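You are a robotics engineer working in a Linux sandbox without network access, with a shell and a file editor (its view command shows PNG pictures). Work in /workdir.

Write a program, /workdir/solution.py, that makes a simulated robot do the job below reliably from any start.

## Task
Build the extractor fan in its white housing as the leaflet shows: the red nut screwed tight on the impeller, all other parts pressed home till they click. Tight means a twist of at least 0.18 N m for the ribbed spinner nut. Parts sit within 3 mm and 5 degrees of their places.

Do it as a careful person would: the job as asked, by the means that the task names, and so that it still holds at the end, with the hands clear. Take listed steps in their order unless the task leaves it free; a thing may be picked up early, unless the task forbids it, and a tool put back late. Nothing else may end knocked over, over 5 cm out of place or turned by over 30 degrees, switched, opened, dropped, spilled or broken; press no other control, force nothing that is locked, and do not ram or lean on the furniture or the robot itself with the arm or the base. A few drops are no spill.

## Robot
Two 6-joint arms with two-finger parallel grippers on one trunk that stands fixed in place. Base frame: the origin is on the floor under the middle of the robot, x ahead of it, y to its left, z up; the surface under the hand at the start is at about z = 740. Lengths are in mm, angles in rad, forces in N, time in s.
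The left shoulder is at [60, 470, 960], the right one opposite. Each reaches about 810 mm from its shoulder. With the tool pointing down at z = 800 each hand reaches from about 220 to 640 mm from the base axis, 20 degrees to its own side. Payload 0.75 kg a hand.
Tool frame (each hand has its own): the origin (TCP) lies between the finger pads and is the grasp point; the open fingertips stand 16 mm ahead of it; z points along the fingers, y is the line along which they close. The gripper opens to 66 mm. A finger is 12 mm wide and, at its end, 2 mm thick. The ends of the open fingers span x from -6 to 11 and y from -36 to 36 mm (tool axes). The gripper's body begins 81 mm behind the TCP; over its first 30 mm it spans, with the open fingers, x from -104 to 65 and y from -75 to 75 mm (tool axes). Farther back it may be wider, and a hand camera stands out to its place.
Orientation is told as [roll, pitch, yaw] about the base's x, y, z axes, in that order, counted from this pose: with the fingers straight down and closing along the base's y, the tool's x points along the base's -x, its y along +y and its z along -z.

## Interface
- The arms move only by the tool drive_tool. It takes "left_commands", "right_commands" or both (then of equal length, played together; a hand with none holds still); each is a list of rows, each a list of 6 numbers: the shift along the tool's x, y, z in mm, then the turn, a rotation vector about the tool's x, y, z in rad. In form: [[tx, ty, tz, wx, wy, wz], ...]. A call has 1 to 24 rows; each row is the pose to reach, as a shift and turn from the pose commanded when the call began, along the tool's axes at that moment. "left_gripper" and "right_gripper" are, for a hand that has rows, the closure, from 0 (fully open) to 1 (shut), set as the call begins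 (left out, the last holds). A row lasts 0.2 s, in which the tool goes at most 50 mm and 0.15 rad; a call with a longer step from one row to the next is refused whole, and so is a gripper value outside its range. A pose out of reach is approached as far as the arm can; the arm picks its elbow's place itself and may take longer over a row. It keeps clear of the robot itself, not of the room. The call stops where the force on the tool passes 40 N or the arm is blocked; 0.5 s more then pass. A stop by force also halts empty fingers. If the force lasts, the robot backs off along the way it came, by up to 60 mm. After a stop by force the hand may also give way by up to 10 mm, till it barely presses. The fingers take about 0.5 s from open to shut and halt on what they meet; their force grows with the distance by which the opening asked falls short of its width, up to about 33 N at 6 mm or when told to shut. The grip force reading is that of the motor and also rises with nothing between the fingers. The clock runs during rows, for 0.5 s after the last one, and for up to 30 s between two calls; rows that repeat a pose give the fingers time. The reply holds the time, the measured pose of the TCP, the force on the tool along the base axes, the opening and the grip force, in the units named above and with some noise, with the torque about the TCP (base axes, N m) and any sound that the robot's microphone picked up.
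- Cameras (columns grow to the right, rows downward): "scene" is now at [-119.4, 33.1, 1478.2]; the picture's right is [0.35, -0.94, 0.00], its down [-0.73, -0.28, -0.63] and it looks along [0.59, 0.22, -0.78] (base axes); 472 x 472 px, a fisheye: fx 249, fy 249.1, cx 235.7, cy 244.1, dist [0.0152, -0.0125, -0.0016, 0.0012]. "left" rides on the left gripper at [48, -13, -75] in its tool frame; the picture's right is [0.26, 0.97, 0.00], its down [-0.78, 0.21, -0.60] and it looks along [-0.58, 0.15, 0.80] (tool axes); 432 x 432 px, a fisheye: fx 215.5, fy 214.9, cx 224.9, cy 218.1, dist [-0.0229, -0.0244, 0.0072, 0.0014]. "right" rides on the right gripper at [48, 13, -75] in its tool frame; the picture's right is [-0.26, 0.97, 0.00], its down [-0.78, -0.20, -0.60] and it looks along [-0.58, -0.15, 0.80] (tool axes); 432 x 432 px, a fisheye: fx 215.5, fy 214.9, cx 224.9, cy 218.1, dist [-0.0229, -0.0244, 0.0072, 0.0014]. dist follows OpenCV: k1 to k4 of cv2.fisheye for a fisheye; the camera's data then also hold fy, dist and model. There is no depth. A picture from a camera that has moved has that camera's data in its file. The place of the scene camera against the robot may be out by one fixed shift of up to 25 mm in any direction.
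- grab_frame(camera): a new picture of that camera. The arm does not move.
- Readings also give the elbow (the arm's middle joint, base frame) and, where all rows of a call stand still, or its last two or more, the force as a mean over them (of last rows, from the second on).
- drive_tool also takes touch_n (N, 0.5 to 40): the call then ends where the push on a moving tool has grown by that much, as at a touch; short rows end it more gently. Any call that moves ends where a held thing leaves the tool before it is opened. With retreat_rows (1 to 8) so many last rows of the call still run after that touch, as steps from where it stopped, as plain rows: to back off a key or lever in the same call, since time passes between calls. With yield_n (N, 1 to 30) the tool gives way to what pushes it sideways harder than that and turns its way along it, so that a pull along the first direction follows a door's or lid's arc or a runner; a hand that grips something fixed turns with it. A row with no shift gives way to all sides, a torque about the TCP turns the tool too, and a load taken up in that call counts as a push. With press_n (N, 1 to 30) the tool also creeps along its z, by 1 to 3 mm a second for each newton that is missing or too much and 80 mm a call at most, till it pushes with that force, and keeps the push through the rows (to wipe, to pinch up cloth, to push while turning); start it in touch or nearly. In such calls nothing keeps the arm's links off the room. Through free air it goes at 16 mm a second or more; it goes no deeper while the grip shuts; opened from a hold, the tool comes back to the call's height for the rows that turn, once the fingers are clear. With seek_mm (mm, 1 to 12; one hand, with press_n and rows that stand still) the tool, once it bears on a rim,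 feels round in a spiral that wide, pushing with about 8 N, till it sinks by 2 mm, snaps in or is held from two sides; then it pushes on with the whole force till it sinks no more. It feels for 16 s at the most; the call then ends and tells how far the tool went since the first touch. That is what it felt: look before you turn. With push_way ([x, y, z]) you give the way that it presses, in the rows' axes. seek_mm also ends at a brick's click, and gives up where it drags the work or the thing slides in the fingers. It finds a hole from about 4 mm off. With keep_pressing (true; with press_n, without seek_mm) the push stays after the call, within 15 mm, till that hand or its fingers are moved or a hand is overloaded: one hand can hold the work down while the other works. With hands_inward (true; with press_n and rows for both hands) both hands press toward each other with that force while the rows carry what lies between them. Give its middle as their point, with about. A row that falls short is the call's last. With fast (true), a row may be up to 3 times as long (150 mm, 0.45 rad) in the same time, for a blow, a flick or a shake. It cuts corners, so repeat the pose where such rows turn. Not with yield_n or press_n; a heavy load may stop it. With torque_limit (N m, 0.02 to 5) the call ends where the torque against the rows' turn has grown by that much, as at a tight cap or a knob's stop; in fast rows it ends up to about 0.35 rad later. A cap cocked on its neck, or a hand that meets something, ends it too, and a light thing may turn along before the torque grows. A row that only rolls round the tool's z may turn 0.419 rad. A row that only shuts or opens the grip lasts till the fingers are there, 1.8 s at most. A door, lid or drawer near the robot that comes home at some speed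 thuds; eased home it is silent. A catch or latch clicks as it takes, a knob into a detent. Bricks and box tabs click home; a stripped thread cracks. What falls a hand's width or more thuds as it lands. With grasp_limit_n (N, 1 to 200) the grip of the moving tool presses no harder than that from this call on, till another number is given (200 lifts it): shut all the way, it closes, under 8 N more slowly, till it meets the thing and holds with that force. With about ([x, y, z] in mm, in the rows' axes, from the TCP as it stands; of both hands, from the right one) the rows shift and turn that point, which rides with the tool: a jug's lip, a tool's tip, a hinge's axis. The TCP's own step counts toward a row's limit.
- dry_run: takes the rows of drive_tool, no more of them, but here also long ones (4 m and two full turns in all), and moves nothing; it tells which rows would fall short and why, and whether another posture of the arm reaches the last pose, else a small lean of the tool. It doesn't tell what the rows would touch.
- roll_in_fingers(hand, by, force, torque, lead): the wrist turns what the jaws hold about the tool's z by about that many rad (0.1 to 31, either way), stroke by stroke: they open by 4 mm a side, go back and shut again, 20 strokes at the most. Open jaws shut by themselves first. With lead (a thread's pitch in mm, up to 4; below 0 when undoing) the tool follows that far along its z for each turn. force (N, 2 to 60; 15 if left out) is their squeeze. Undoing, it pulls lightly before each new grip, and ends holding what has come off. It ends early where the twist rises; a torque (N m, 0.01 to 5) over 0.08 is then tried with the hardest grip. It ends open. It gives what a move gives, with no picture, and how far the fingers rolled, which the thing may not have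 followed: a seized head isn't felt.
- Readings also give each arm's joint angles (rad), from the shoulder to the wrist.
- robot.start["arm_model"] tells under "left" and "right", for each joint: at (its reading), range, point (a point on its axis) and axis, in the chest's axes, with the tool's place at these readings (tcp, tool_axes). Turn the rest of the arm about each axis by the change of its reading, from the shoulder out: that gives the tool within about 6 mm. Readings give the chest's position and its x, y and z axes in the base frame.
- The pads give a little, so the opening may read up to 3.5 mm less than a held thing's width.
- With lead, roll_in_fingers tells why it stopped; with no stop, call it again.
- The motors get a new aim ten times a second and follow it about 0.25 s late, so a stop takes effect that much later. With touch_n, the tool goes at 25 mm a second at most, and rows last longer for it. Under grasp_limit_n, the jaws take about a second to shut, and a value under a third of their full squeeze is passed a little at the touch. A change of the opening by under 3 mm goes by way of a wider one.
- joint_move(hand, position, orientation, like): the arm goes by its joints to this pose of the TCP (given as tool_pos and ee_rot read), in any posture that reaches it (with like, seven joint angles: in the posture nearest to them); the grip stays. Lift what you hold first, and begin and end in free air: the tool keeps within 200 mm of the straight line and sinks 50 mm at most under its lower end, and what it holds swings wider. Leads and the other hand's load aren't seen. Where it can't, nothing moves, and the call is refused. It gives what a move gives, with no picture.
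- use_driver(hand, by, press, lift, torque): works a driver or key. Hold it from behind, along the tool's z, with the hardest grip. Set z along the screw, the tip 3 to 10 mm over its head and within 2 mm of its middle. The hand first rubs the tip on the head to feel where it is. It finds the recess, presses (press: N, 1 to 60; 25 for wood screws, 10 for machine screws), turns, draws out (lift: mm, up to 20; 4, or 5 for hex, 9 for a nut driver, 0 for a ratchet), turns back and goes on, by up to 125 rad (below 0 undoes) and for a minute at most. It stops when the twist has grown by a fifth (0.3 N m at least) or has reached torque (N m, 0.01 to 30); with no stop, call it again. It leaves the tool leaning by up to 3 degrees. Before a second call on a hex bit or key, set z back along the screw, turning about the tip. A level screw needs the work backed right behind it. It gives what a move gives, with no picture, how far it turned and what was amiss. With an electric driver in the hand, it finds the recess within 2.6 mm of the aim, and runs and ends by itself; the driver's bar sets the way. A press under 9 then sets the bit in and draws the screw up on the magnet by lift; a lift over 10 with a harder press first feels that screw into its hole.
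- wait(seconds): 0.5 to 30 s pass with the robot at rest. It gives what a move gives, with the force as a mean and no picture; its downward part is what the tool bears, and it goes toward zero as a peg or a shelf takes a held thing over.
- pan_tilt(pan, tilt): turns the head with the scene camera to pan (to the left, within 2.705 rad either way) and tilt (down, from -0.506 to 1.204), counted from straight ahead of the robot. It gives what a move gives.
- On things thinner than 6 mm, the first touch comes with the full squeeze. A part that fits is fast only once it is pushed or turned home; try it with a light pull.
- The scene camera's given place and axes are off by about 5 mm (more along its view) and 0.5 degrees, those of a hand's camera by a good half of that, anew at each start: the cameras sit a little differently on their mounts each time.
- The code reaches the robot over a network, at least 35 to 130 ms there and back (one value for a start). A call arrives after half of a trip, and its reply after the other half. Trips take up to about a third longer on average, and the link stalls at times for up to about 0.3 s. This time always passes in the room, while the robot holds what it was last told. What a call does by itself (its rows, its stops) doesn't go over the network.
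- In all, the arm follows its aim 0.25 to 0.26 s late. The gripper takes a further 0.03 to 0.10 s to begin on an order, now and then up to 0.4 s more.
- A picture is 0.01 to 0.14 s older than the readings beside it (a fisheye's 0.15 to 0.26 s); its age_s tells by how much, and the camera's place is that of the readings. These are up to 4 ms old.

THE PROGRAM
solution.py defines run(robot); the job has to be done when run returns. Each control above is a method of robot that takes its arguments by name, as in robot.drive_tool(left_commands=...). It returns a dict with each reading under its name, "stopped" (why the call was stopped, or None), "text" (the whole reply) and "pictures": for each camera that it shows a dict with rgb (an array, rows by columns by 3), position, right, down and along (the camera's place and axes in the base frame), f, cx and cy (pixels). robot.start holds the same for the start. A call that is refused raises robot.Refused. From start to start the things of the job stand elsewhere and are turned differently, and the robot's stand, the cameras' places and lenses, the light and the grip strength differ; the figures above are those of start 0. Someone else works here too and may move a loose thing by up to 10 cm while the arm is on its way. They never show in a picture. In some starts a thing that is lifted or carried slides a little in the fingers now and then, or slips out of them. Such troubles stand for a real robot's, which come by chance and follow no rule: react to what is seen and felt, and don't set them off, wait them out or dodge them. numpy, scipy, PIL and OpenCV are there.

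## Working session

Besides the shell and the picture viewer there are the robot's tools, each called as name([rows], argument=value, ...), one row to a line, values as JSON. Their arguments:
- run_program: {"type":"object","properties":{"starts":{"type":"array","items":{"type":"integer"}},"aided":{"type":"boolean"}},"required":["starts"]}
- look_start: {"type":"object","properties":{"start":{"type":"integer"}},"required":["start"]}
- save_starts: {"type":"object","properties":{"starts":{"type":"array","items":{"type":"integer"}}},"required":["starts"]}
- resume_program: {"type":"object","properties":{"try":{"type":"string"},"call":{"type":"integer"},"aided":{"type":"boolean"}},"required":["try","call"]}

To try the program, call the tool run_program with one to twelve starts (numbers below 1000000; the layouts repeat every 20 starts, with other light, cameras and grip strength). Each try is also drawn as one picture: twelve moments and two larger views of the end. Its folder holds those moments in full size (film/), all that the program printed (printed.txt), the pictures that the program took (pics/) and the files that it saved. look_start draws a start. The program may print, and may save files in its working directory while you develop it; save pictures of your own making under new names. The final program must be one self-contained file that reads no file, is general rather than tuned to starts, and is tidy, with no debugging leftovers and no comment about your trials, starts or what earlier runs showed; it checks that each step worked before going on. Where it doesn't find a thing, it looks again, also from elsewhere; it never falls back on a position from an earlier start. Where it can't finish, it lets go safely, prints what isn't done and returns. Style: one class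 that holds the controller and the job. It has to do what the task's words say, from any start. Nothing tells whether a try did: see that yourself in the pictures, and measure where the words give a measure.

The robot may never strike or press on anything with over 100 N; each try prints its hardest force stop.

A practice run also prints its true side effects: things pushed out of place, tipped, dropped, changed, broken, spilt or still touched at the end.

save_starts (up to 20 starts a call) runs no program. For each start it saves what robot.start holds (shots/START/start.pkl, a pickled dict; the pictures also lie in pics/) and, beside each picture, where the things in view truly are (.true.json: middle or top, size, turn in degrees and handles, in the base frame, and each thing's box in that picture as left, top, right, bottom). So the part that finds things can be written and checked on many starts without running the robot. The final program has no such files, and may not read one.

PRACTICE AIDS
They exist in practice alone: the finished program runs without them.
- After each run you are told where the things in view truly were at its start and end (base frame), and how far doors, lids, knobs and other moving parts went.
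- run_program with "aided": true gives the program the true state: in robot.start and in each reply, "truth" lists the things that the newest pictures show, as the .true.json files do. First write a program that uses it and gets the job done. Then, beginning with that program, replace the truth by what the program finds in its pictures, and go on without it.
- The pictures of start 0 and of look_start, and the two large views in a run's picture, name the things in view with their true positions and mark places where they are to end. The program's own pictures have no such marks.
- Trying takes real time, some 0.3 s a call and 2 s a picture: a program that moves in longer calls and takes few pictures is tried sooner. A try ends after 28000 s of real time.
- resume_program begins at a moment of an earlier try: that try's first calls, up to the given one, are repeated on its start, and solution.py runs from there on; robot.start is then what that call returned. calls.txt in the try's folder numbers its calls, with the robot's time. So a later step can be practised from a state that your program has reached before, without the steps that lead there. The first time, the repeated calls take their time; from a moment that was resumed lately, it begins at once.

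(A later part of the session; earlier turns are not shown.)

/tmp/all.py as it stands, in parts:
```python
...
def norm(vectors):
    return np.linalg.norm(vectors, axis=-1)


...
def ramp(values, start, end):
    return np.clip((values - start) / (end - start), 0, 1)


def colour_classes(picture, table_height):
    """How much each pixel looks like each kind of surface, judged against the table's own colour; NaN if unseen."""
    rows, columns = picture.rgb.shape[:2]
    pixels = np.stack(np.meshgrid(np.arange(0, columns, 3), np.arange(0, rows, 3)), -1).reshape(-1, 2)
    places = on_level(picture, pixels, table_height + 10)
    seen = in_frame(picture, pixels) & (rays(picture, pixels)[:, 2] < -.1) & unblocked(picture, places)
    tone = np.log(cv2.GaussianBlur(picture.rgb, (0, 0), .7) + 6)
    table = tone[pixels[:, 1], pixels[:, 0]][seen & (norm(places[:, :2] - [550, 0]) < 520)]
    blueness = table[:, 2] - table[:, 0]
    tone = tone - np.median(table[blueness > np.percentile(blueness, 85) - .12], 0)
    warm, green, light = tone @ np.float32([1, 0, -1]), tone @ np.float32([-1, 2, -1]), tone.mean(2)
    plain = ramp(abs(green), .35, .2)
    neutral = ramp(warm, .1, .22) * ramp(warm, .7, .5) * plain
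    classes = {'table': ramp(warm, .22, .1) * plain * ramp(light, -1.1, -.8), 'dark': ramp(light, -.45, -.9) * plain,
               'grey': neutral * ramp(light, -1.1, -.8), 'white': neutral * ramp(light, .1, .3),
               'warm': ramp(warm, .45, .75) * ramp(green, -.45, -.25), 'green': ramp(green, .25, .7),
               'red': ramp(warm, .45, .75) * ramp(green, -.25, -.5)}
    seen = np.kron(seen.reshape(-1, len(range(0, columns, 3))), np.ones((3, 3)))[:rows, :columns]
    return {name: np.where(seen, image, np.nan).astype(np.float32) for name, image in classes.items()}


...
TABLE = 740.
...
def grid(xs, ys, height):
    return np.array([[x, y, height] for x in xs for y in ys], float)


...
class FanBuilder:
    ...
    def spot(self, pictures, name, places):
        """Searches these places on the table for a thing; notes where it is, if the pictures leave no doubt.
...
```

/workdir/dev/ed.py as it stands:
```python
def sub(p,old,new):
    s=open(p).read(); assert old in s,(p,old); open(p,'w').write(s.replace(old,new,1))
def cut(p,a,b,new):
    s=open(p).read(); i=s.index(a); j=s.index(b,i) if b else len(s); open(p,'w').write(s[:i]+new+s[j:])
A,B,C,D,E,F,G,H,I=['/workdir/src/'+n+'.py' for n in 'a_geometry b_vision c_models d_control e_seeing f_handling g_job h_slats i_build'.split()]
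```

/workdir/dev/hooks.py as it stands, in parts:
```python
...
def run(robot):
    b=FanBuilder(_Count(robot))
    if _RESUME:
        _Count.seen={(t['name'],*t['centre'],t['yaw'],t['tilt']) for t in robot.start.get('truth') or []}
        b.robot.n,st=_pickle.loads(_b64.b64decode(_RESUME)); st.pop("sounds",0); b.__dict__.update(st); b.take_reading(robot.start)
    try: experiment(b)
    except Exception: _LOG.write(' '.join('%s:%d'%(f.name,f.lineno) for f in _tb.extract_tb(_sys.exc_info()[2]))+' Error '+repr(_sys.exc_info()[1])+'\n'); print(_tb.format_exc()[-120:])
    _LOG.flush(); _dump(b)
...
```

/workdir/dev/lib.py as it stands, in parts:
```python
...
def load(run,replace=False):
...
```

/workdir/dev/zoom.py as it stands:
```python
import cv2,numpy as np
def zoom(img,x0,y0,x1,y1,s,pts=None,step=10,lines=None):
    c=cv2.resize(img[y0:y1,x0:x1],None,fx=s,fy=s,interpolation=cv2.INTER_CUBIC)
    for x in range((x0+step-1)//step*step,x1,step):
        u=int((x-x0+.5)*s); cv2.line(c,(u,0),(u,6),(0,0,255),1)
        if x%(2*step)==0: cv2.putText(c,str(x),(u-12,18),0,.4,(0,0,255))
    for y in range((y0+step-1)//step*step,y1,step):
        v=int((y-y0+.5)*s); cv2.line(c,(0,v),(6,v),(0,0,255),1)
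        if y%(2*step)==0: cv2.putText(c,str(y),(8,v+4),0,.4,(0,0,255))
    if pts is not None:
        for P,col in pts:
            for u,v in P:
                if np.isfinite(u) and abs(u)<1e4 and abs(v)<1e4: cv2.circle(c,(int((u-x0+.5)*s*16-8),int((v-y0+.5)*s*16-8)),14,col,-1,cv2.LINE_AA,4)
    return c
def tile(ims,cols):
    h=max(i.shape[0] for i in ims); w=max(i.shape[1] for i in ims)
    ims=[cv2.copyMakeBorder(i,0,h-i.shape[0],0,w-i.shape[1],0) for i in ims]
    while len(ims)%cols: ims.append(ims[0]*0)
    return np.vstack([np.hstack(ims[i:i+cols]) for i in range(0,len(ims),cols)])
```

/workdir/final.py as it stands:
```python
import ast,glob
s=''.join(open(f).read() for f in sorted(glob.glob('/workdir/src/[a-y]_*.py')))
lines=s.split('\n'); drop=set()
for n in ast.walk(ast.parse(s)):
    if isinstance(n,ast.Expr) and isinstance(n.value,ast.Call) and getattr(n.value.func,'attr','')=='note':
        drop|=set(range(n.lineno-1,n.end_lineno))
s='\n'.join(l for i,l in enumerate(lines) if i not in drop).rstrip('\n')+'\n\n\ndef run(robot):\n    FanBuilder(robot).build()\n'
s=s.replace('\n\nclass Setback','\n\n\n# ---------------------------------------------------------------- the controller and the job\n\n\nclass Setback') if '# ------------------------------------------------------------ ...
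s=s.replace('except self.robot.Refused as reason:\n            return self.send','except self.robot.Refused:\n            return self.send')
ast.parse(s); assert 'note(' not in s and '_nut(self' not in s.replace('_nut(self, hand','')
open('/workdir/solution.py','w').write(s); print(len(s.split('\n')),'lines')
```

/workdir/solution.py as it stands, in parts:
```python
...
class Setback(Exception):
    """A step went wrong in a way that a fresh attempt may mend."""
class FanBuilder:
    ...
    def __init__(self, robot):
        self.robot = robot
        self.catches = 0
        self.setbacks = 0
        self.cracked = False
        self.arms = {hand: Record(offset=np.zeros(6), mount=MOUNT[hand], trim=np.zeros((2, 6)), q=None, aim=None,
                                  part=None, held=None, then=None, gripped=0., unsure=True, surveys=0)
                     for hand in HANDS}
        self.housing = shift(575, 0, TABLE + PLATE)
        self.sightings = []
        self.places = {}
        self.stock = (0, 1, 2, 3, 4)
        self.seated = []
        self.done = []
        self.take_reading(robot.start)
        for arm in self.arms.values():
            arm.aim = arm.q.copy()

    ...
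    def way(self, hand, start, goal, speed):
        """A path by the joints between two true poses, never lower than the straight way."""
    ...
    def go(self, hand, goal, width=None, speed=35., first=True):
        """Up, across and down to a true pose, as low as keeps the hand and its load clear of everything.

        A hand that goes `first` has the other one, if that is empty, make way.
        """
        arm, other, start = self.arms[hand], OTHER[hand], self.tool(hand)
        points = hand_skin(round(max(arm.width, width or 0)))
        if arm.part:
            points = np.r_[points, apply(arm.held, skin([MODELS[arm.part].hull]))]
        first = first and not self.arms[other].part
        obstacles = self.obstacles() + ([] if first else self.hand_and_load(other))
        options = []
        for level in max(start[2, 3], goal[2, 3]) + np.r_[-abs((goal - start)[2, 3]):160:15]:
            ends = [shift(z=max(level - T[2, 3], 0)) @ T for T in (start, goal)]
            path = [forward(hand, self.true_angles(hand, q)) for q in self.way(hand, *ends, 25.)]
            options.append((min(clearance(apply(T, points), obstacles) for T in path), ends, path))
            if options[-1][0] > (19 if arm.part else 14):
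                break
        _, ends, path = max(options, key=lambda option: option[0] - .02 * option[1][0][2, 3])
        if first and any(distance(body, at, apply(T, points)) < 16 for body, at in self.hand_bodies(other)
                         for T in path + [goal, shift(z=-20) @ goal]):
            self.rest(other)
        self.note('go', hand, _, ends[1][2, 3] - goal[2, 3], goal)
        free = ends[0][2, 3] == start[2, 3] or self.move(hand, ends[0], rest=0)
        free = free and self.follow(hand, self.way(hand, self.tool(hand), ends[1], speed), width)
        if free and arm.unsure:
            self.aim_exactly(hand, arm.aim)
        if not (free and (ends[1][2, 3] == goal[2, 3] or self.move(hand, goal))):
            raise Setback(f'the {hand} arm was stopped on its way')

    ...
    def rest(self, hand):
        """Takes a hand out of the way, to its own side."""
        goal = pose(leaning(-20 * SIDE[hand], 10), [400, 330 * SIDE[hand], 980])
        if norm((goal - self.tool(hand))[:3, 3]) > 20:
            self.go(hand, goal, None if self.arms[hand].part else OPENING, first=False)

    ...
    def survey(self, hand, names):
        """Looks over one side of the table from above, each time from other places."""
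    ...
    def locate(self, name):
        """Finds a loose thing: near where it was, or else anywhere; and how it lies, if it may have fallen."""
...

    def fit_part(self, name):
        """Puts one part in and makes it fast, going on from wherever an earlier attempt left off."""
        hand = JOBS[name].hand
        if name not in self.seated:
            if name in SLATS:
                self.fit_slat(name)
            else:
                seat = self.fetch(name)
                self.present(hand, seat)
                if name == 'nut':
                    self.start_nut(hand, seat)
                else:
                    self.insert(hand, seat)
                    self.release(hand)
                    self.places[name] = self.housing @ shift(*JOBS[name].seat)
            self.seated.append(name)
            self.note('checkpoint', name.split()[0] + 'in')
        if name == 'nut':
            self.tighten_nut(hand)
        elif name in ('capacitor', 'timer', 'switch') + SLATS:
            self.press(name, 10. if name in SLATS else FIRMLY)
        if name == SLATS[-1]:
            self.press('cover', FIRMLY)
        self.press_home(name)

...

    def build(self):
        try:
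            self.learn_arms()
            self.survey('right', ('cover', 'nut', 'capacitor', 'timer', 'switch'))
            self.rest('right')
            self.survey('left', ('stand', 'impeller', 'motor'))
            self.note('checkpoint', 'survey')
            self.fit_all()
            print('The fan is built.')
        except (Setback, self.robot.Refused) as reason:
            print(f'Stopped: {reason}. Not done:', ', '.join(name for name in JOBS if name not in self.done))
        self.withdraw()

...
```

View /workdir/v/a.png

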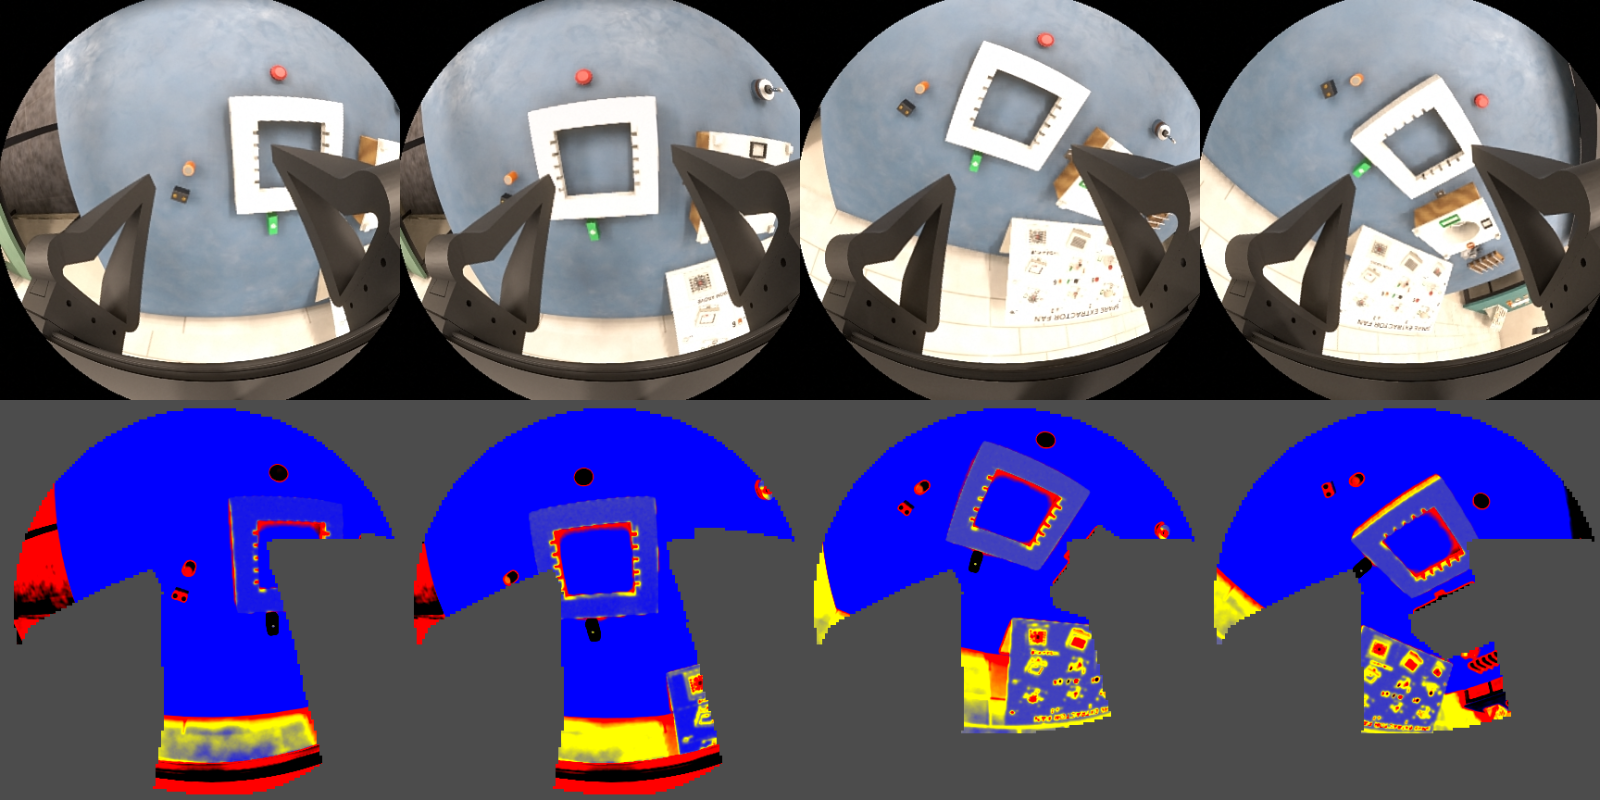

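```bash
cd /workdir && nproc && cat > dev/x.py <<'EOF'
from ed import *
sub(B, """    plain = ramp(abs(green), .35, .2)
    neutral = ramp(warm, .1, .22) * ramp(warm, .7, .5) * plain
    classes = {'table': ramp(warm, .22, .1) * plain * ramp(light, -1.1, -.8), 'dark': ramp(light, -.45, -.9) * plain,
""", """    plain, overexposed = ramp(abs(green), .35, .2), ramp(picture.rgb.min(2), 215, 240)
    blue = ramp(warm, .22, .1) * (1 - overexposed)
    neutral = (1 - blue) * ramp(warm, .7, .5) * plain
    classes = {'table': blue * plain * ramp(light, -1.1, -.8), 'dark': ramp(light, -.45, -.9) * plain,
""")
EOF
cd dev && python3 x.py; cat > t.py <<'EOF'
from lib import *
import multiprocessing as mp,re
def one(f):
    run=f.split('/')[-2]
    try: P,d=load(run)
    except Exception as e: return None
    if len(P)<26 or not os.path.exists(os.path.dirname(f)+'/ck_survey.pkl') or [p.hand for p in P[:26]]!=['left']*9+['right']*13+['left']*4: return None
    st=pickle.load(open(os.path.dirname(f)+'/ck_survey.pkl','rb'))[1]
    b=d['b']; b.__dict__.update(st); old=b.places; b.places={}; b.setbacks=0; log=[]
    b.note=lambda *a: log.append(a)
    out=run+' '
    for pics,side,names in ((P[18:22],-1,('cover', 'nut', 'capacitor', 'timer', 'switch')),(P[22:26],1,('stand', 'impeller', 'motor'))):
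        for p in pics: p.classes=None
        for n in names:
            log.clear(); b.spot(pics,n,grid(np.arange(240, 880, 4.), np.arange(-100, 580, 4.) * side, TABLE))
            if n not in b.places: out+=' %s MISSED(old %s)'%(n,n in old); continue
            l=[a for a in log if a[5] is b.places[n]][0]
            e=norm((b.places[n]-old[n])[:3,3]) if n in old else -1
            out+=' %s %.2f/%.2f%s'%(n[:3],l[2],l[3],'' if 0<=e<1.5 else ' DIFF%.0f'%e)
    return out
if __name__=='__main__':
    cv2.setNumThreads(1)
    fs=sorted(glob.glob('/workdir/runs/0[6-8]*/dump.pkl'))[::-1]
    with mp.Pool(int(sys.argv[1])) as pool:
        for r in pool.imap(one,fs[:70]):
            if r: print(r,flush=True)
EOF
time OMP_NUM_THREADS=1 timeout 200 python3 t.py $(nproc)
```

```text
2
081_start206  cov 1.00/0.82 DIFF-1 nut 0.86/0.73 cap 0.87/0.56 tim 0.77/0.70 swi 0.70/0.89 sta 0.75/0.59 imp 0.92/0.61 mot 0.26/0.56
077_start123  cov 1.00/0.83 nut 1.00/0.53 cap 1.00/0.45 tim 0.99/0.67 swi 0.74/0.77 sta 0.86/0.72 imp 0.89/0.71 mot 0.35/0.67
077_start122  cov 0.93/0.78 nut 1.00/0.63 cap 0.94/0.46 tim 1.00/0.73 swi 0.90/0.78 sta 0.85/0.68 imp 0.91/0.75 mot 0.52/0.71
077_start121  cov 0.98/0.76 nut 1.00/0.70 cap 0.80/0.40 tim 1.00/0.64 swi 0.75/0.77 sta 0.89/0.60 imp 0.87/0.74 mot 0.50/0.60
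077_start120  cov 0.96/0.85 nut 1.00/0.44 cap 0.97/0.47 tim 0.99/0.69 swi 0.77/0.82 sta 0.81/0.68 imp 0.92/0.75 mot 0.36/0.60
077_start119  cov 0.97/0.86 nut 1.00/0.47 cap 0.97/0.55 tim 1.00/0.63 swi 0.89/0.83 sta 0.81/0.78 imp 0.83/0.74 mot 0.56/0.72
077_start118  cov 1.00/0.85 nut 1.00/0.54 cap 0.96/0.54 tim 0.97/0.67 swi 0.85/0.83 sta 0.84/0.75 imp 0.89/0.73 mot 0.50/0.69
073_start107  cov 0.95/0.81 nut 1.00/0.61 cap 0.99/0.48 tim 0.82/0.61 swi 0.77/0.84 sta 0.86/0.66 imp 0.90/0.66 mot 0.46/0.53
073_start106  cov 1.00/0.74 nut 1.00/0.57 cap 0.93/0.47 tim 0.75/0.67 swi 0.65/0.83 sta 0.79/0.76 imp 0.88/0.77 mot 0.45/0.75
073_start105  cov 0.94/0.79 nut 0.78/0.62 cap 0.75/0.51 tim 0.88/0.62 swi 0.77/0.82 sta 0.84/0.58 imp 0.92/0.61 mot 0.43/0.54
073_start104  cov 1.00/0.77 nut 1.00/0.53 cap 0.49/0.51 tim 1.00/0.70 swi 0.75/0.76 sta 0.80/0.70 imp 0.87/0.73 mot 0.24/0.59
073_start103  cov 1.00/0.77 nut 0.99/0.38 cap 1.00/0.47 tim 1.00/0.67 swi 0.77/0.75 sta 0.86/0.74 imp 0.88/0.77 mot 0.45/0.76
real	3m20.060s
user	0m0.563s
sys	0m0.082s
```

```bash
cd /workdir && grep -l "stopped on its way" runs/*/log.txt | tail; cat > dev/x.py <<'EOF'
from ed import *
sub(D, """        self.cracked = False
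""", """        self.headroom = 0
        self.cracked = False
""")
sub(D, """        A hand that goes `first` has the other one, if that is empty, make way.
""", """        A hand that goes `first` has the other one, if that is empty, make way. After a stop the hands travel higher.
""")
sub(D, "> (19 if arm.part else 14):", "> (19 if arm.part else 14) + self.headroom:")
sub(D, """            raise Setback(f'the {hand} arm was stopped on its way')""", """            self.headroom = 50
            raise Setback(f'the {hand} arm was stopped on its way')""")
sub(I, """            self.setbacks = 0
""", """            self.setbacks = self.headroom = 0
""")
sub(I, """    def fit_part(self, name):
""", """    def take_stock(self):
        \"\"\"Finds all loose things before any is moved, since the hands have to keep clear of them.\"\"\"
        on_right, on_left = ('cover', 'nut', 'capacitor', 'timer', 'switch'), ('stand', 'impeller', 'motor')
        self.survey('right', on_right)
        self.rest('right')
        self.survey('left', on_left)
        for name in (on_right + on_left) * 2:
            with suppress(Setback):
                if name not in self.places:
                    self.locate(name)

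    def fit_part(self, name):
""")
sub(I, """            self.survey('right', ('cover', 'nut', 'capacitor', 'timer', 'switch'))
            self.rest('right')
            self.survey('left', ('stand', 'impeller', 'motor'))
""", """            self.take_stock()
""")
sub(I, """    def build(self):
""", """    def build(self):
        \"\"\"Does the whole job, or as much of it as can be done, and says which.\"\"\"
""")
EOF
cd dev && python3 x.py; cd ..; sed -i 's/b.robot.n,st=_pickle.loads(_b64.b64decode(_RESUME)); st.pop/b.robot.n,st=_pickle.loads(_b64.b64decode(_RESUME)); st.setdefault("headroom",0); st.pop/' dev/hooks.py; python3 final.py && python3 dev/lint.py && python3 -c "import solution" && cp solution.py bak/final_082.py
```

```text
runs/035_start17/log.txt
2210 lines
unused top []
unused meth ['__init__']
unknown self set()
unused fields []
```

run_program(starts=[208,209,210,211,212,213,214,215])

```text
start 208: the program ran to its end; ended at 1484 s after 1075 calls; force stops 1, the hardest at 40 N; side effects: none; picture: runs/082_start208/film.png
truly, at the start (base frame, mm): fan impeller middle [555.0, 232.0, 753.0], turned -86.0 degrees; fan motor middle [451.0, 178.0, 776.0], turned -79.0 degrees; ribbed spinner nut middle [491.0, -397.0, 748.0], turned -116.0 degrees; capacitor middle [434.0, -290.0, 752.0], turned -112.0 degrees; timer module middle [590.0, -433.0, 752.0], turned -109.0 degrees; switch module middle [775.0, -362.0, 752.0], turned -121.0 degrees; fan cover middle [575.0, -225.0, 761.0], turned -74.0 degrees; grille slat middle [549.0, 373.0, 760.0], turned -91.0 degrees; grille slat middle [577.0, 372.0, 760.0], turned -91.0 degrees; grille slat middle [605.0, 371.0, 760.0], turned -91.0 degrees; grille slat middle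 [633.0, 371.0, 760.0], turned -91.0 degrees; grille slat middle [661.0, 370.0, 760.0], turned -91.0 degrees
truly, at the end (base frame, mm): fan impeller middle [581.0, 1.0, 801.0], turned -170.0 degrees; ribbed spinner nut middle [580.0, 0.0, 822.0], turned 143.0 degrees; timer module middle [580.0, -72.0, 819.0], turned -89.0 degrees; fan cover middle [580.0, 0.0, 827.0], turned -90.0 degrees; grille slat middle [618.0, 0.0, 846.0], turned -90.0 degrees; grille slat middle [599.0, 0.0, 846.0], turned -90.0 degrees; grille slat middle [580.0, 0.0, 846.0], turned -90.0 degrees; grille slat middle [561.0, 0.0, 846.0], turned -90.0 degrees; grille slat middle [542.0, 0.0, 846.0], turned -90.0 degrees; slat stand middle [605.0, 371.0, 748.0], turned -92.0 degrees
The fan is built.

start 209: the program ran to its end; ended at 1601 s after 1069 calls; force stops 0; side effects: none; picture: runs/082_start209/film.png
truly, at the start (base frame, mm): fan impeller middle [620.0, 240.0, 753.0], turned -80.0 degrees; fan motor middle [513.0, 134.0, 776.0], turned -71.0 degrees; ribbed spinner nut middle [397.0, -253.0, 748.0], turned -79.0 degrees; switch module middle [717.0, -394.0, 752.0], turned -102.0 degrees; fan cover middle [588.0, -231.0, 761.0], turned -68.0 degrees; grille slat middle [565.0, 393.0, 760.0], turned -99.0 degrees; grille slat middle [593.0, 389.0, 760.0], turned -99.0 degrees; grille slat middle [620.0, 384.0, 760.0], turned -99.0 degrees; grille slat middle [648.0, 379.0, 760.0], turned -99.0 degrees; grille slat middle [675.0, 375.0, 760.0], turned -99.0 degrees
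truly, at the end (base frame, mm): fan cover middle [580.0, 0.0, 827.0], turned -90.0 degrees; grille slat middle [618.0, 0.0, 846.0], turned -90.0 degrees; grille slat middle [599.0, 0.0, 846.0], turned -90.0 degrees; grille slat middle [580.0, 0.0, 846.0], turned 90.0 degrees; grille slat middle [561.0, 0.0, 846.0], turned 90.0 degrees; grille slat middle [542.0, 0.0, 846.0], turned 90.0 degrees; slat stand middle [618.0, 385.0, 748.0], turned -100.0 degrees
Trying again: the fifth slat caught on the rim of a slot.
Trying again: the fifth slat caught on the rim of a slot.
The fan is built.

start 210: the program ran to its end; ended at 1496 s after 1092 calls; force stops 0; side effects: none; picture: runs/082_start210/film.png
truly, at the start (base frame, mm): fan impeller middle [641.0, 214.0, 753.0], turned -91.0 degrees; fan motor middle [539.0, 224.0, 776.0], turned -73.0 degrees; ribbed spinner nut middle [601.0, -440.0, 748.0], turned -75.0 degrees; capacitor middle [438.0, -391.0, 752.0], turned -72.0 degrees; timer module middle [601.0, -375.0, 752.0], turned -90.0 degrees; switch module middle [726.0, -370.0, 752.0], turned -123.0 degrees; fan cover middle [552.0, -248.0, 761.0], turned -93.0 degrees; grille slat middle [426.0, 335.0, 760.0], turned -67.0 degrees; grille slat middle [452.0, 346.0, 760.0], turned -67.0 degrees; grille slat middle [477.0, 357.0, 760.0], turned -67.0 degrees; grille slat middle [503.0, 368.0, 760.0], turned -67.0 degrees; grille slat middle [529.0, 379.0, 760.0], turned -67.0 degrees
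truly, at the end (base frame, mm): fan impeller middle [580.0, -1.0, 801.0], turned 109.0 degrees; ribbed spinner nut middle [580.0, 0.0, 822.0], turned -174.0 degrees; timer module middle [580.0, -72.0, 818.0], turned -90.0 degrees; fan cover middle [580.0, 0.0, 827.0], turned -90.0 degrees; grille slat middle [618.0, 0.0, 846.0], turned -90.0 degrees; grille slat middle [599.0, 0.0, 846.0], turned -90.0 degrees; grille slat middle [580.0, 0.0, 846.0], turned -90.0 degrees; grille slat middle [561.0, 0.0, 846.0], turned -90.0 degrees; grille slat middle [542.0, 0.0, 846.0], turned -90.0 degrees; slat stand middle [474.0, 356.0, 748.0], turned -67.0 degrees
The fan is built.

start 211: the program ran to its end; ended at 542 s after 293 calls; force stops 0; side effects: none; picture: runs/082_start211/film.png
truly, at the start (base frame, mm): fan impeller middle [616.0, 177.0, 753.0], turned -109.0 degrees; fan motor middle [416.0, 152.0, 776.0], turned -114.0 degrees; ribbed spinner nut middle [414.0, -354.0, 748.0], turned -85.0 degrees; timer module middle [746.0, -309.0, 752.0], turned -121.0 degrees; switch module middle [678.0, -299.0, 752.0], turned -101.0 degrees; fan cover middle [513.0, -229.0, 761.0], turned -90.0 degrees; grille slat middle [397.0, 332.0, 760.0], turned -93.0 degrees; grille slat middle [425.0, 330.0, 760.0], turned -93.0 degrees; grille slat middle [453.0, 329.0, 760.0], turned -93.0 degrees; grille slat middle [481.0, 327.0, 760.0], turned -93.0 degrees; grille slat middle [509.0, 326.0, 760.0], turned -93.0 degrees; slat stand middle [453.0, 329.0, 748.0], turned -93.0 degrees
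truly, at the end (base frame, mm): fan impeller middle [616.0, 177.0, 753.0], turned -109.0 degrees; fan motor middle [580.0, 0.0, 787.0], turned -98.0 degrees; ribbed spinner nut middle [414.0, -354.0, 748.0], turned -85.0 degrees; capacitor middle [550.0, -361.0, 752.0], turned -108.0 degrees; timer module middle [746.0, -309.0, 752.0], turned -121.0 degrees; switch module middle [678.0, -299.0, 752.0], turned -101.0 degrees; fan cover middle [513.0, -229.0, 761.0], turned -90.0 degrees; grille slat middle [397.0, 332.0, 760.0], turned -93.0 degrees; grille slat middle [425.0, 330.0, 760.0], turned -93.0 degrees; grille slat middle [453.0, 329.0, 760.0], turned -93.0 degrees; grille slat middle [481.0, 327.0, 760.0], turned -93.0 degrees; grille slat middle [509.0, 326.0, 760.0], turned -93.0 degrees; slat stand middle [453.0, 329.0, 748.0], turned -93.0 degrees
Trying again: the motor slipped out of the fingers.
Trying again: the motor was not found.
Trying again: the motor was not found.
Trying again: the motor was not found.
Trying again: the motor was not found.
Stopped: the motor was not found. Not done: motor, impeller, nut, capacitor, timer, switch, cover, first slat, second slat, third slat, fourth slat, fifth slat

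start 212: the program ran to its end; ended at 1508 s after 1084 calls; force stops 0; side effects: none; picture: runs/082_start212/film.png
truly, at the start (base frame, mm): fan impeller middle [603.0, 180.0, 753.0], turned -101.0 degrees; fan motor middle [386.0, 78.0, 776.0], turned -100.0 degrees; ribbed spinner nut middle [395.0, -245.0, 748.0], turned -118.0 degrees; capacitor middle [436.0, -382.0, 752.0], turned -112.0 degrees; timer module middle [724.0, -338.0, 752.0], turned -97.0 degrees; switch module middle [684.0, -419.0, 752.0], turned -94.0 degrees; fan cover middle [550.0, -216.0, 761.0], turned -85.0 degrees; grille slat middle [482.0, 368.0, 760.0], turned -111.0 degrees; grille slat middle [508.0, 358.0, 760.0], turned -111.0 degrees; grille slat middle [534.0, 348.0, 760.0], turned -111.0 degrees; grille slat middle [560.0, 338.0, 760.0], turned -111.0 degrees; grille slat middle [586.0, 327.0, 760.0], turned -111.0 degrees; slat stand middle [534.0, 348.0, 748.0], turned -111.0 degrees
truly, at the end (base frame, mm): fan impeller middle [581.0, 1.0, 801.0], turned -145.0 degrees; ribbed spinner nut middle [580.0, 0.0, 822.0], turned 175.0 degrees; timer module middle [580.0, -72.0, 818.0], turned -90.0 degrees; fan cover middle [580.0, 0.0, 827.0], turned -90.0 degrees; grille slat middle [618.0, 0.0, 846.0], turned -90.0 degrees; grille slat middle [599.0, 0.0, 846.0], turned -90.0 degrees; grille slat middle [580.0, 0.0, 846.0], turned -90.0 degrees; grille slat middle [561.0, 0.0, 846.0], turned -90.0 degrees; grille slat middle [542.0, 0.0, 846.0], turned 90.0 degrees; slat stand middle [529.0, 349.0, 748.0], turned -109.0 degrees
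The fan is built.

start 213: the program ran to its end; ended at 1591 s after 1153 calls; force stops 1, the hardest at 40 N; side effects: none; picture: runs/082_start213/film.png
truly, at the start (base frame, mm): fan impeller middle [589.0, 184.0, 753.0], turned -110.0 degrees; fan motor middle [414.0, 83.0, 776.0], turned -106.0 degrees; ribbed spinner nut middle [404.0, -359.0, 748.0], turned -65.0 degrees; capacitor middle [604.0, -390.0, 752.0], turned -101.0 degrees; timer module middle [757.0, -377.0, 752.0], turned -82.0 degrees; switch module middle [725.0, -301.0, 752.0], turned -93.0 degrees; fan cover middle [540.0, -247.0, 761.0], turned -87.0 degrees; grille slat middle [451.0, 323.0, 760.0], turned -65.0 degrees; grille slat middle [477.0, 334.0, 760.0], turned -65.0 degrees; grille slat middle [502.0, 346.0, 760.0], turned -65.0 degrees; grille slat middle [528.0, 358.0, 760.0], turned -65.0 degrees; grille slat middle [553.0, 369.0, 760.0], turned -65.0 degrees; slat stand middle [502.0, 346.0, 748.0], turned -65.0 degrees
truly, at the end (base frame, mm): fan impeller middle [581.0, 0.0, 801.0], turned 172.0 degrees; ribbed spinner nut middle [580.0, 0.0, 822.0], turned -125.0 degrees; timer module middle [580.0, -72.0, 819.0], turned -89.0 degrees; fan cover middle [580.0, 0.0, 827.0], turned -90.0 degrees; grille slat middle [618.0, 0.0, 846.0], turned -90.0 degrees; grille slat middle [599.0, 0.0, 846.0], turned -90.0 degrees; grille slat middle [580.0, 0.0, 846.0], turned -90.0 degrees; grille slat middle [561.0, 0.0, 846.0], turned -90.0 degrees; grille slat middle [542.0, 0.0, 846.0], turned -90.0 degrees; slat stand middle [501.0, 346.0, 748.0], turned -66.0 degrees
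The fan is built.

start 214: the program ran to its end; ended at 1503 s after 1075 calls; force stops 1, the hardest at 40 N; side effects: none; picture: runs/082_start214/film.png
truly, at the start (base frame, mm): fan impeller middle [662.0, 170.0, 753.0], turned -69.0 degrees; fan motor middle [475.0, 190.0, 776.0], turned -115.0 degrees; ribbed spinner nut middle [461.0, -403.0, 748.0], turned -112.0 degrees; timer module middle [744.0, -391.0, 752.0], turned -56.0 degrees; switch module middle [654.0, -404.0, 752.0], turned -104.0 degrees; fan cover middle [513.0, -213.0, 761.0], turned -109.0 degrees; grille slat middle [548.0, 389.0, 760.0], turned -87.0 degrees; grille slat middle [576.0, 390.0, 760.0], turned -87.0 degrees; grille slat middle [604.0, 391.0, 760.0], turned -87.0 degrees; grille slat middle [632.0, 393.0, 760.0], turned -87.0 degrees; grille slat middle [659.0, 394.0, 760.0], turned -87.0 degrees
truly, at the end (base frame, mm): fan impeller middle [580.0, -1.0, 801.0], turned 142.0 degrees; ribbed spinner nut middle [580.0, 0.0, 822.0], turned -124.0 degrees; timer module middle [580.0, -72.0, 818.0], turned -90.0 degrees; fan cover middle [580.0, 0.0, 827.0], turned -90.0 degrees; grille slat middle [618.0, 0.0, 846.0], turned -90.0 degrees; grille slat middle [599.0, 0.0, 846.0], turned -90.0 degrees; grille slat middle [580.0, 0.0, 846.0], turned -90.0 degrees; grille slat middle [561.0, 0.0, 846.0], turned -90.0 degrees; grille slat middle [542.0, 0.0, 846.0], turned -90.0 degrees; slat stand middle [606.0, 392.0, 748.0], turned -88.0 degrees
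The fan is built.

start 215: the program ran to its end; ended at 1647 s after 1126 calls; force stops 1, the hardest at 40 N; side effects: none; picture: runs/082_start215/film.png
truly, at the start (base frame, mm): fan impeller middle [610.0, 172.0, 753.0], turned -98.0 degrees; fan motor middle [371.0, 69.0, 776.0], turned -76.0 degrees; ribbed spinner nut middle [606.0, -375.0, 748.0], turned -118.0 degrees; capacitor middle [433.0, -293.0, 752.0], turned -129.0 degrees; timer module middle [552.0, -428.0, 752.0], turned -80.0 degrees; switch module middle [646.0, -434.0, 752.0], turned -83.0 degrees; fan cover middle [560.0, -236.0, 761.0], turned -93.0 degrees; grille slat middle [438.0, 313.0, 760.0], turned -70.0 degrees; grille slat middle [464.0, 322.0, 760.0], turned -70.0 degrees; grille slat middle [491.0, 332.0, 760.0], turned -70.0 degrees; grille slat middle [517.0, 341.0, 760.0], turned -70.0 degrees; grille slat middle [543.0, 351.0, 760.0], turned -70.0 degrees; slat stand middle [491.0, 332.0, 748.0], turned -70.0 degrees
truly, at the end (base frame, mm): fan impeller middle [581.0, -1.0, 801.0], turned 143.0 degrees; ribbed spinner nut middle [580.0, 0.0, 822.0], turned 84.0 degrees; timer module middle [580.0, -72.0, 819.0], turned -90.0 degrees; fan cover middle [580.0, 0.0, 827.0], turned -90.0 degrees; grille slat middle [618.0, 0.0, 846.0], turned -90.0 degrees; grille slat middle [599.0, 0.0, 846.0], turned -90.0 degrees; grille slat middle [580.0, 0.0, 846.0], turned -90.0 degrees; grille slat middle [561.0, 0.0, 846.0], turned -90.0 degrees; grille slat middle [542.0, 0.0, 846.0], turned -90.0 degrees; slat stand middle [489.0, 331.0, 748.0], turned -71.0 degrees
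The fan is built.
```

```bash
cd /workdir/runs/082_start211; sed -n 86,140p calls.txt | awk '{printf "%s %s %s; ", $1,$2,$4}'; echo; python3 - <<'EOF'
import glob,json,cv2,numpy as np
fs=sorted(glob.glob('pics/*.png'))[29:41]
ims=[]
for f in fs:
    j=json.load(open(f[:-4]+'.json')); im=cv2.imread(f); im=cv2.resize(im,(400,400)); cv2.putText(im,f[5:-4],(5,15),0,.5,(0,255,255),1); ims.append(im)
    print(f,np.round(j['position']),np.round(j['along'],2))
cv2.imwrite('/workdir/v/a.png',np.vstack([np.hstack(ims[i:i+4]) for i in (0,4,8)]))
EOF
cd /workdir; grep -h -B6 "slipped out" runs/0[4-7]*/log.txt | grep -E "slipped|gripped|measure|lower" | cut -c1-110 | tail -60
```

```text
86 149.3 drive_tool; 87 150.4 wait; 88 150.4 grab_frame; 89 151.8 drive_tool; 90 152.8 wait; 91 152.9 grab_frame; 92 154.2 drive_tool; 93 155.3 wait; 94 155.3 grab_frame; 95 156.4 joint_move; 96 157.2 drive_tool; 97 158.5 drive_tool; 98 160.7 drive_tool; 99 164.7 drive_tool; 100 165.9 drive_tool; 101 169.2 drive_tool; 102 170.2 drive_tool; 103 171.1 joint_move; 104 171.8 joint_move; 105 172.6 joint_move; 106 173.6 drive_tool; 107 174.6 wait; 108 174.7 grab_frame; 109 175.8 wait; 110 175.8 grab_frame; 111 178.3 drive_tool; 112 179.5 drive_tool; 113 182.4 drive_tool; 114 183.2 joint_move; 115 184.2 wait; 116 184.3 grab_frame; 117 186.5 drive_tool; 118 187.6 wait; 119 187.7 grab_frame; 120 192.2 drive_tool; 121 193.3 wait; 122 193.3 grab_frame; 123 195.3 drive_tool; 124 196.4 wait; 125 196.5 grab_frame; 126 198.7 drive_tool; 127 199.8 wait; 128 199.8 grab_frame; 129 202.2 drive_tool; 130 203.3 wait; 131 203.3 grab_frame; 132 213.0 drive_tool; 133 214.1 wait; 134 214.2 grab_frame; 135 217.4 drive_tool; 136 218.4 wait; 137 218.5 grab_frame; 138 219.4 drive_tool; 139 222.6 drive_tool; 140 223.7 wait; 
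pics/107_left.png [362. 224. 898.] [ 0.6  -0.77 -0.21]
pics/110_left.png [365. 228. 858.] [ 0.61 -0.77 -0.21]
pics/113_left.png [365. 226. 838.] [ 0.6  -0.77 -0.2 ]
pics/129_left.png [508.  53. 904.] [ 0.82 -0.53 -0.23]
pics/131_right.png [ 451. -160.  895.] [ 0.64  0.75 -0.17]
pics/138_left.png [459. 100. 956.] [ 0.46 -0.48 -0.75]
pics/141_left.png [428.  52. 956.] [ 0.64 -0.12 -0.76]
pics/145_left.png [ 342.  238. 1061.] [ 0.41  0.16 -0.9 ]
pics/148_left.png [ 343.   92. 1062.] [ 0.4   0.16 -0.9 ]
pics/151_left.png [ 320.  193. 1086.] [ 0.7  -0.18 -0.7 ]
pics/155_left.png [ 333.  296. 1085.] [ 0.53 -0.51 -0.68]
pics/159_left.png [511. 290. 863.] [ 0.29 -0.79 -0.54]
1747.1 c1270 measure fifth slat 0.62 121 [-0.17 -2.14  0.55 -6.9  -0.17 -0.27] T[-40.   -1.6  53.   -6.7   0.2
1757.3 c1280 Setback the fifth slat slipped out of the fingers
196.8 c144 gripped impeller 23.70
198.9 c145 Setback the impeller slipped out of the fingers
258.4 c201 measure nut 0.71 36 [ 0.28  0.13  0.7   0.33  0.13 -0.  ] T[ 2.3  0.6 31.9 -1.4 -0.  -6.3] [25, 18,
   c209 !! stopped (right hand): the held thing left the tool; the commanded pose is now the measured one
267.4 c210 Setback the nut slipped out of the fingers
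145.5 c98 gripped motor 6.90
147.6 c99 Setback the motor slipped out of the fingers
143.7 c98 gripped motor 6.90
144.9 c99 Setback the motor slipped out of the fingers
156.1 c98 gripped motor 6.90
   c99 !! stopped in row 6 (left hand): the held thing left the tool; the commanded pose is now the measured o
158.7 c99 Setback the motor slipped out of the fingers
197.4 c136 gripped first slat 3.80 [ -4.17  -0.    63.46 -88.88 -88.88  53.41] True
   c140 !! stopped in row 3 (left hand): the held thing left the tool; the commanded pose is now the measured 
203.2 c140 Setback the first slat slipped out of the fingers
464.4 c331 gripped fourth slat 3.80 [ 11.79  -0.    33.44 -88.88 -88.88  53.41] True
   c336 !! stopped in row 17 (left hand): the held thing left the tool; the commanded pose is now the measured
476.6 c336 Setback the fourth slat slipped out of the fingers
153.8 c97 gripped cover 35.50
run:1941 experiment:1970 fit_part:1842 present:1476 go:953 move:884 follow:868 send:836 Error Setback('the cov
161.7 c98 gripped cover 35.40
   c99 !! stopped in row 6 (right hand): the held thing left the tool; the commanded pose is now the measured 
run:1941 experiment:1970 fit_part:1841 fetch:1359 put_down:1400 go:953 move:884 follow:868 send:836 Error Setb
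1027.5 c749 gripped second slat 3.80 [ -4.17  -0.    63.46 -88.88 -88.88  53.41] True
   c753 !! stopped in row 6 (left hand): the held thing left the tool; the commanded pose is now the measured 
1035.7 c753 Setback the second slat slipped out of the fingers
1389.7 c1002 gripped fourth slat 3.80 [ 11.79  -0.    33.44 -88.88 -88.88  53.41] True
   c1006 !! stopped in row 8 (left hand): the held thing left the tool; the commanded pose is now the measured
1399.1 c1006 Setback the fourth slat slipped out of the fingers
214.3 c149 gripped impeller 24.90
   c151 !! stopped in row 11 (left hand): the held thing left the tool; the commanded pose is now the measured
219.0 c151 Setback the impeller slipped out of the fingers
198.4 c137 gripped impeller 23.10
200.4 c138 Setback the impeller slipped out of the fingers
159.3 c98 gripped motor 6.90
161.6 c99 Setback the motor slipped out of the fingers
```

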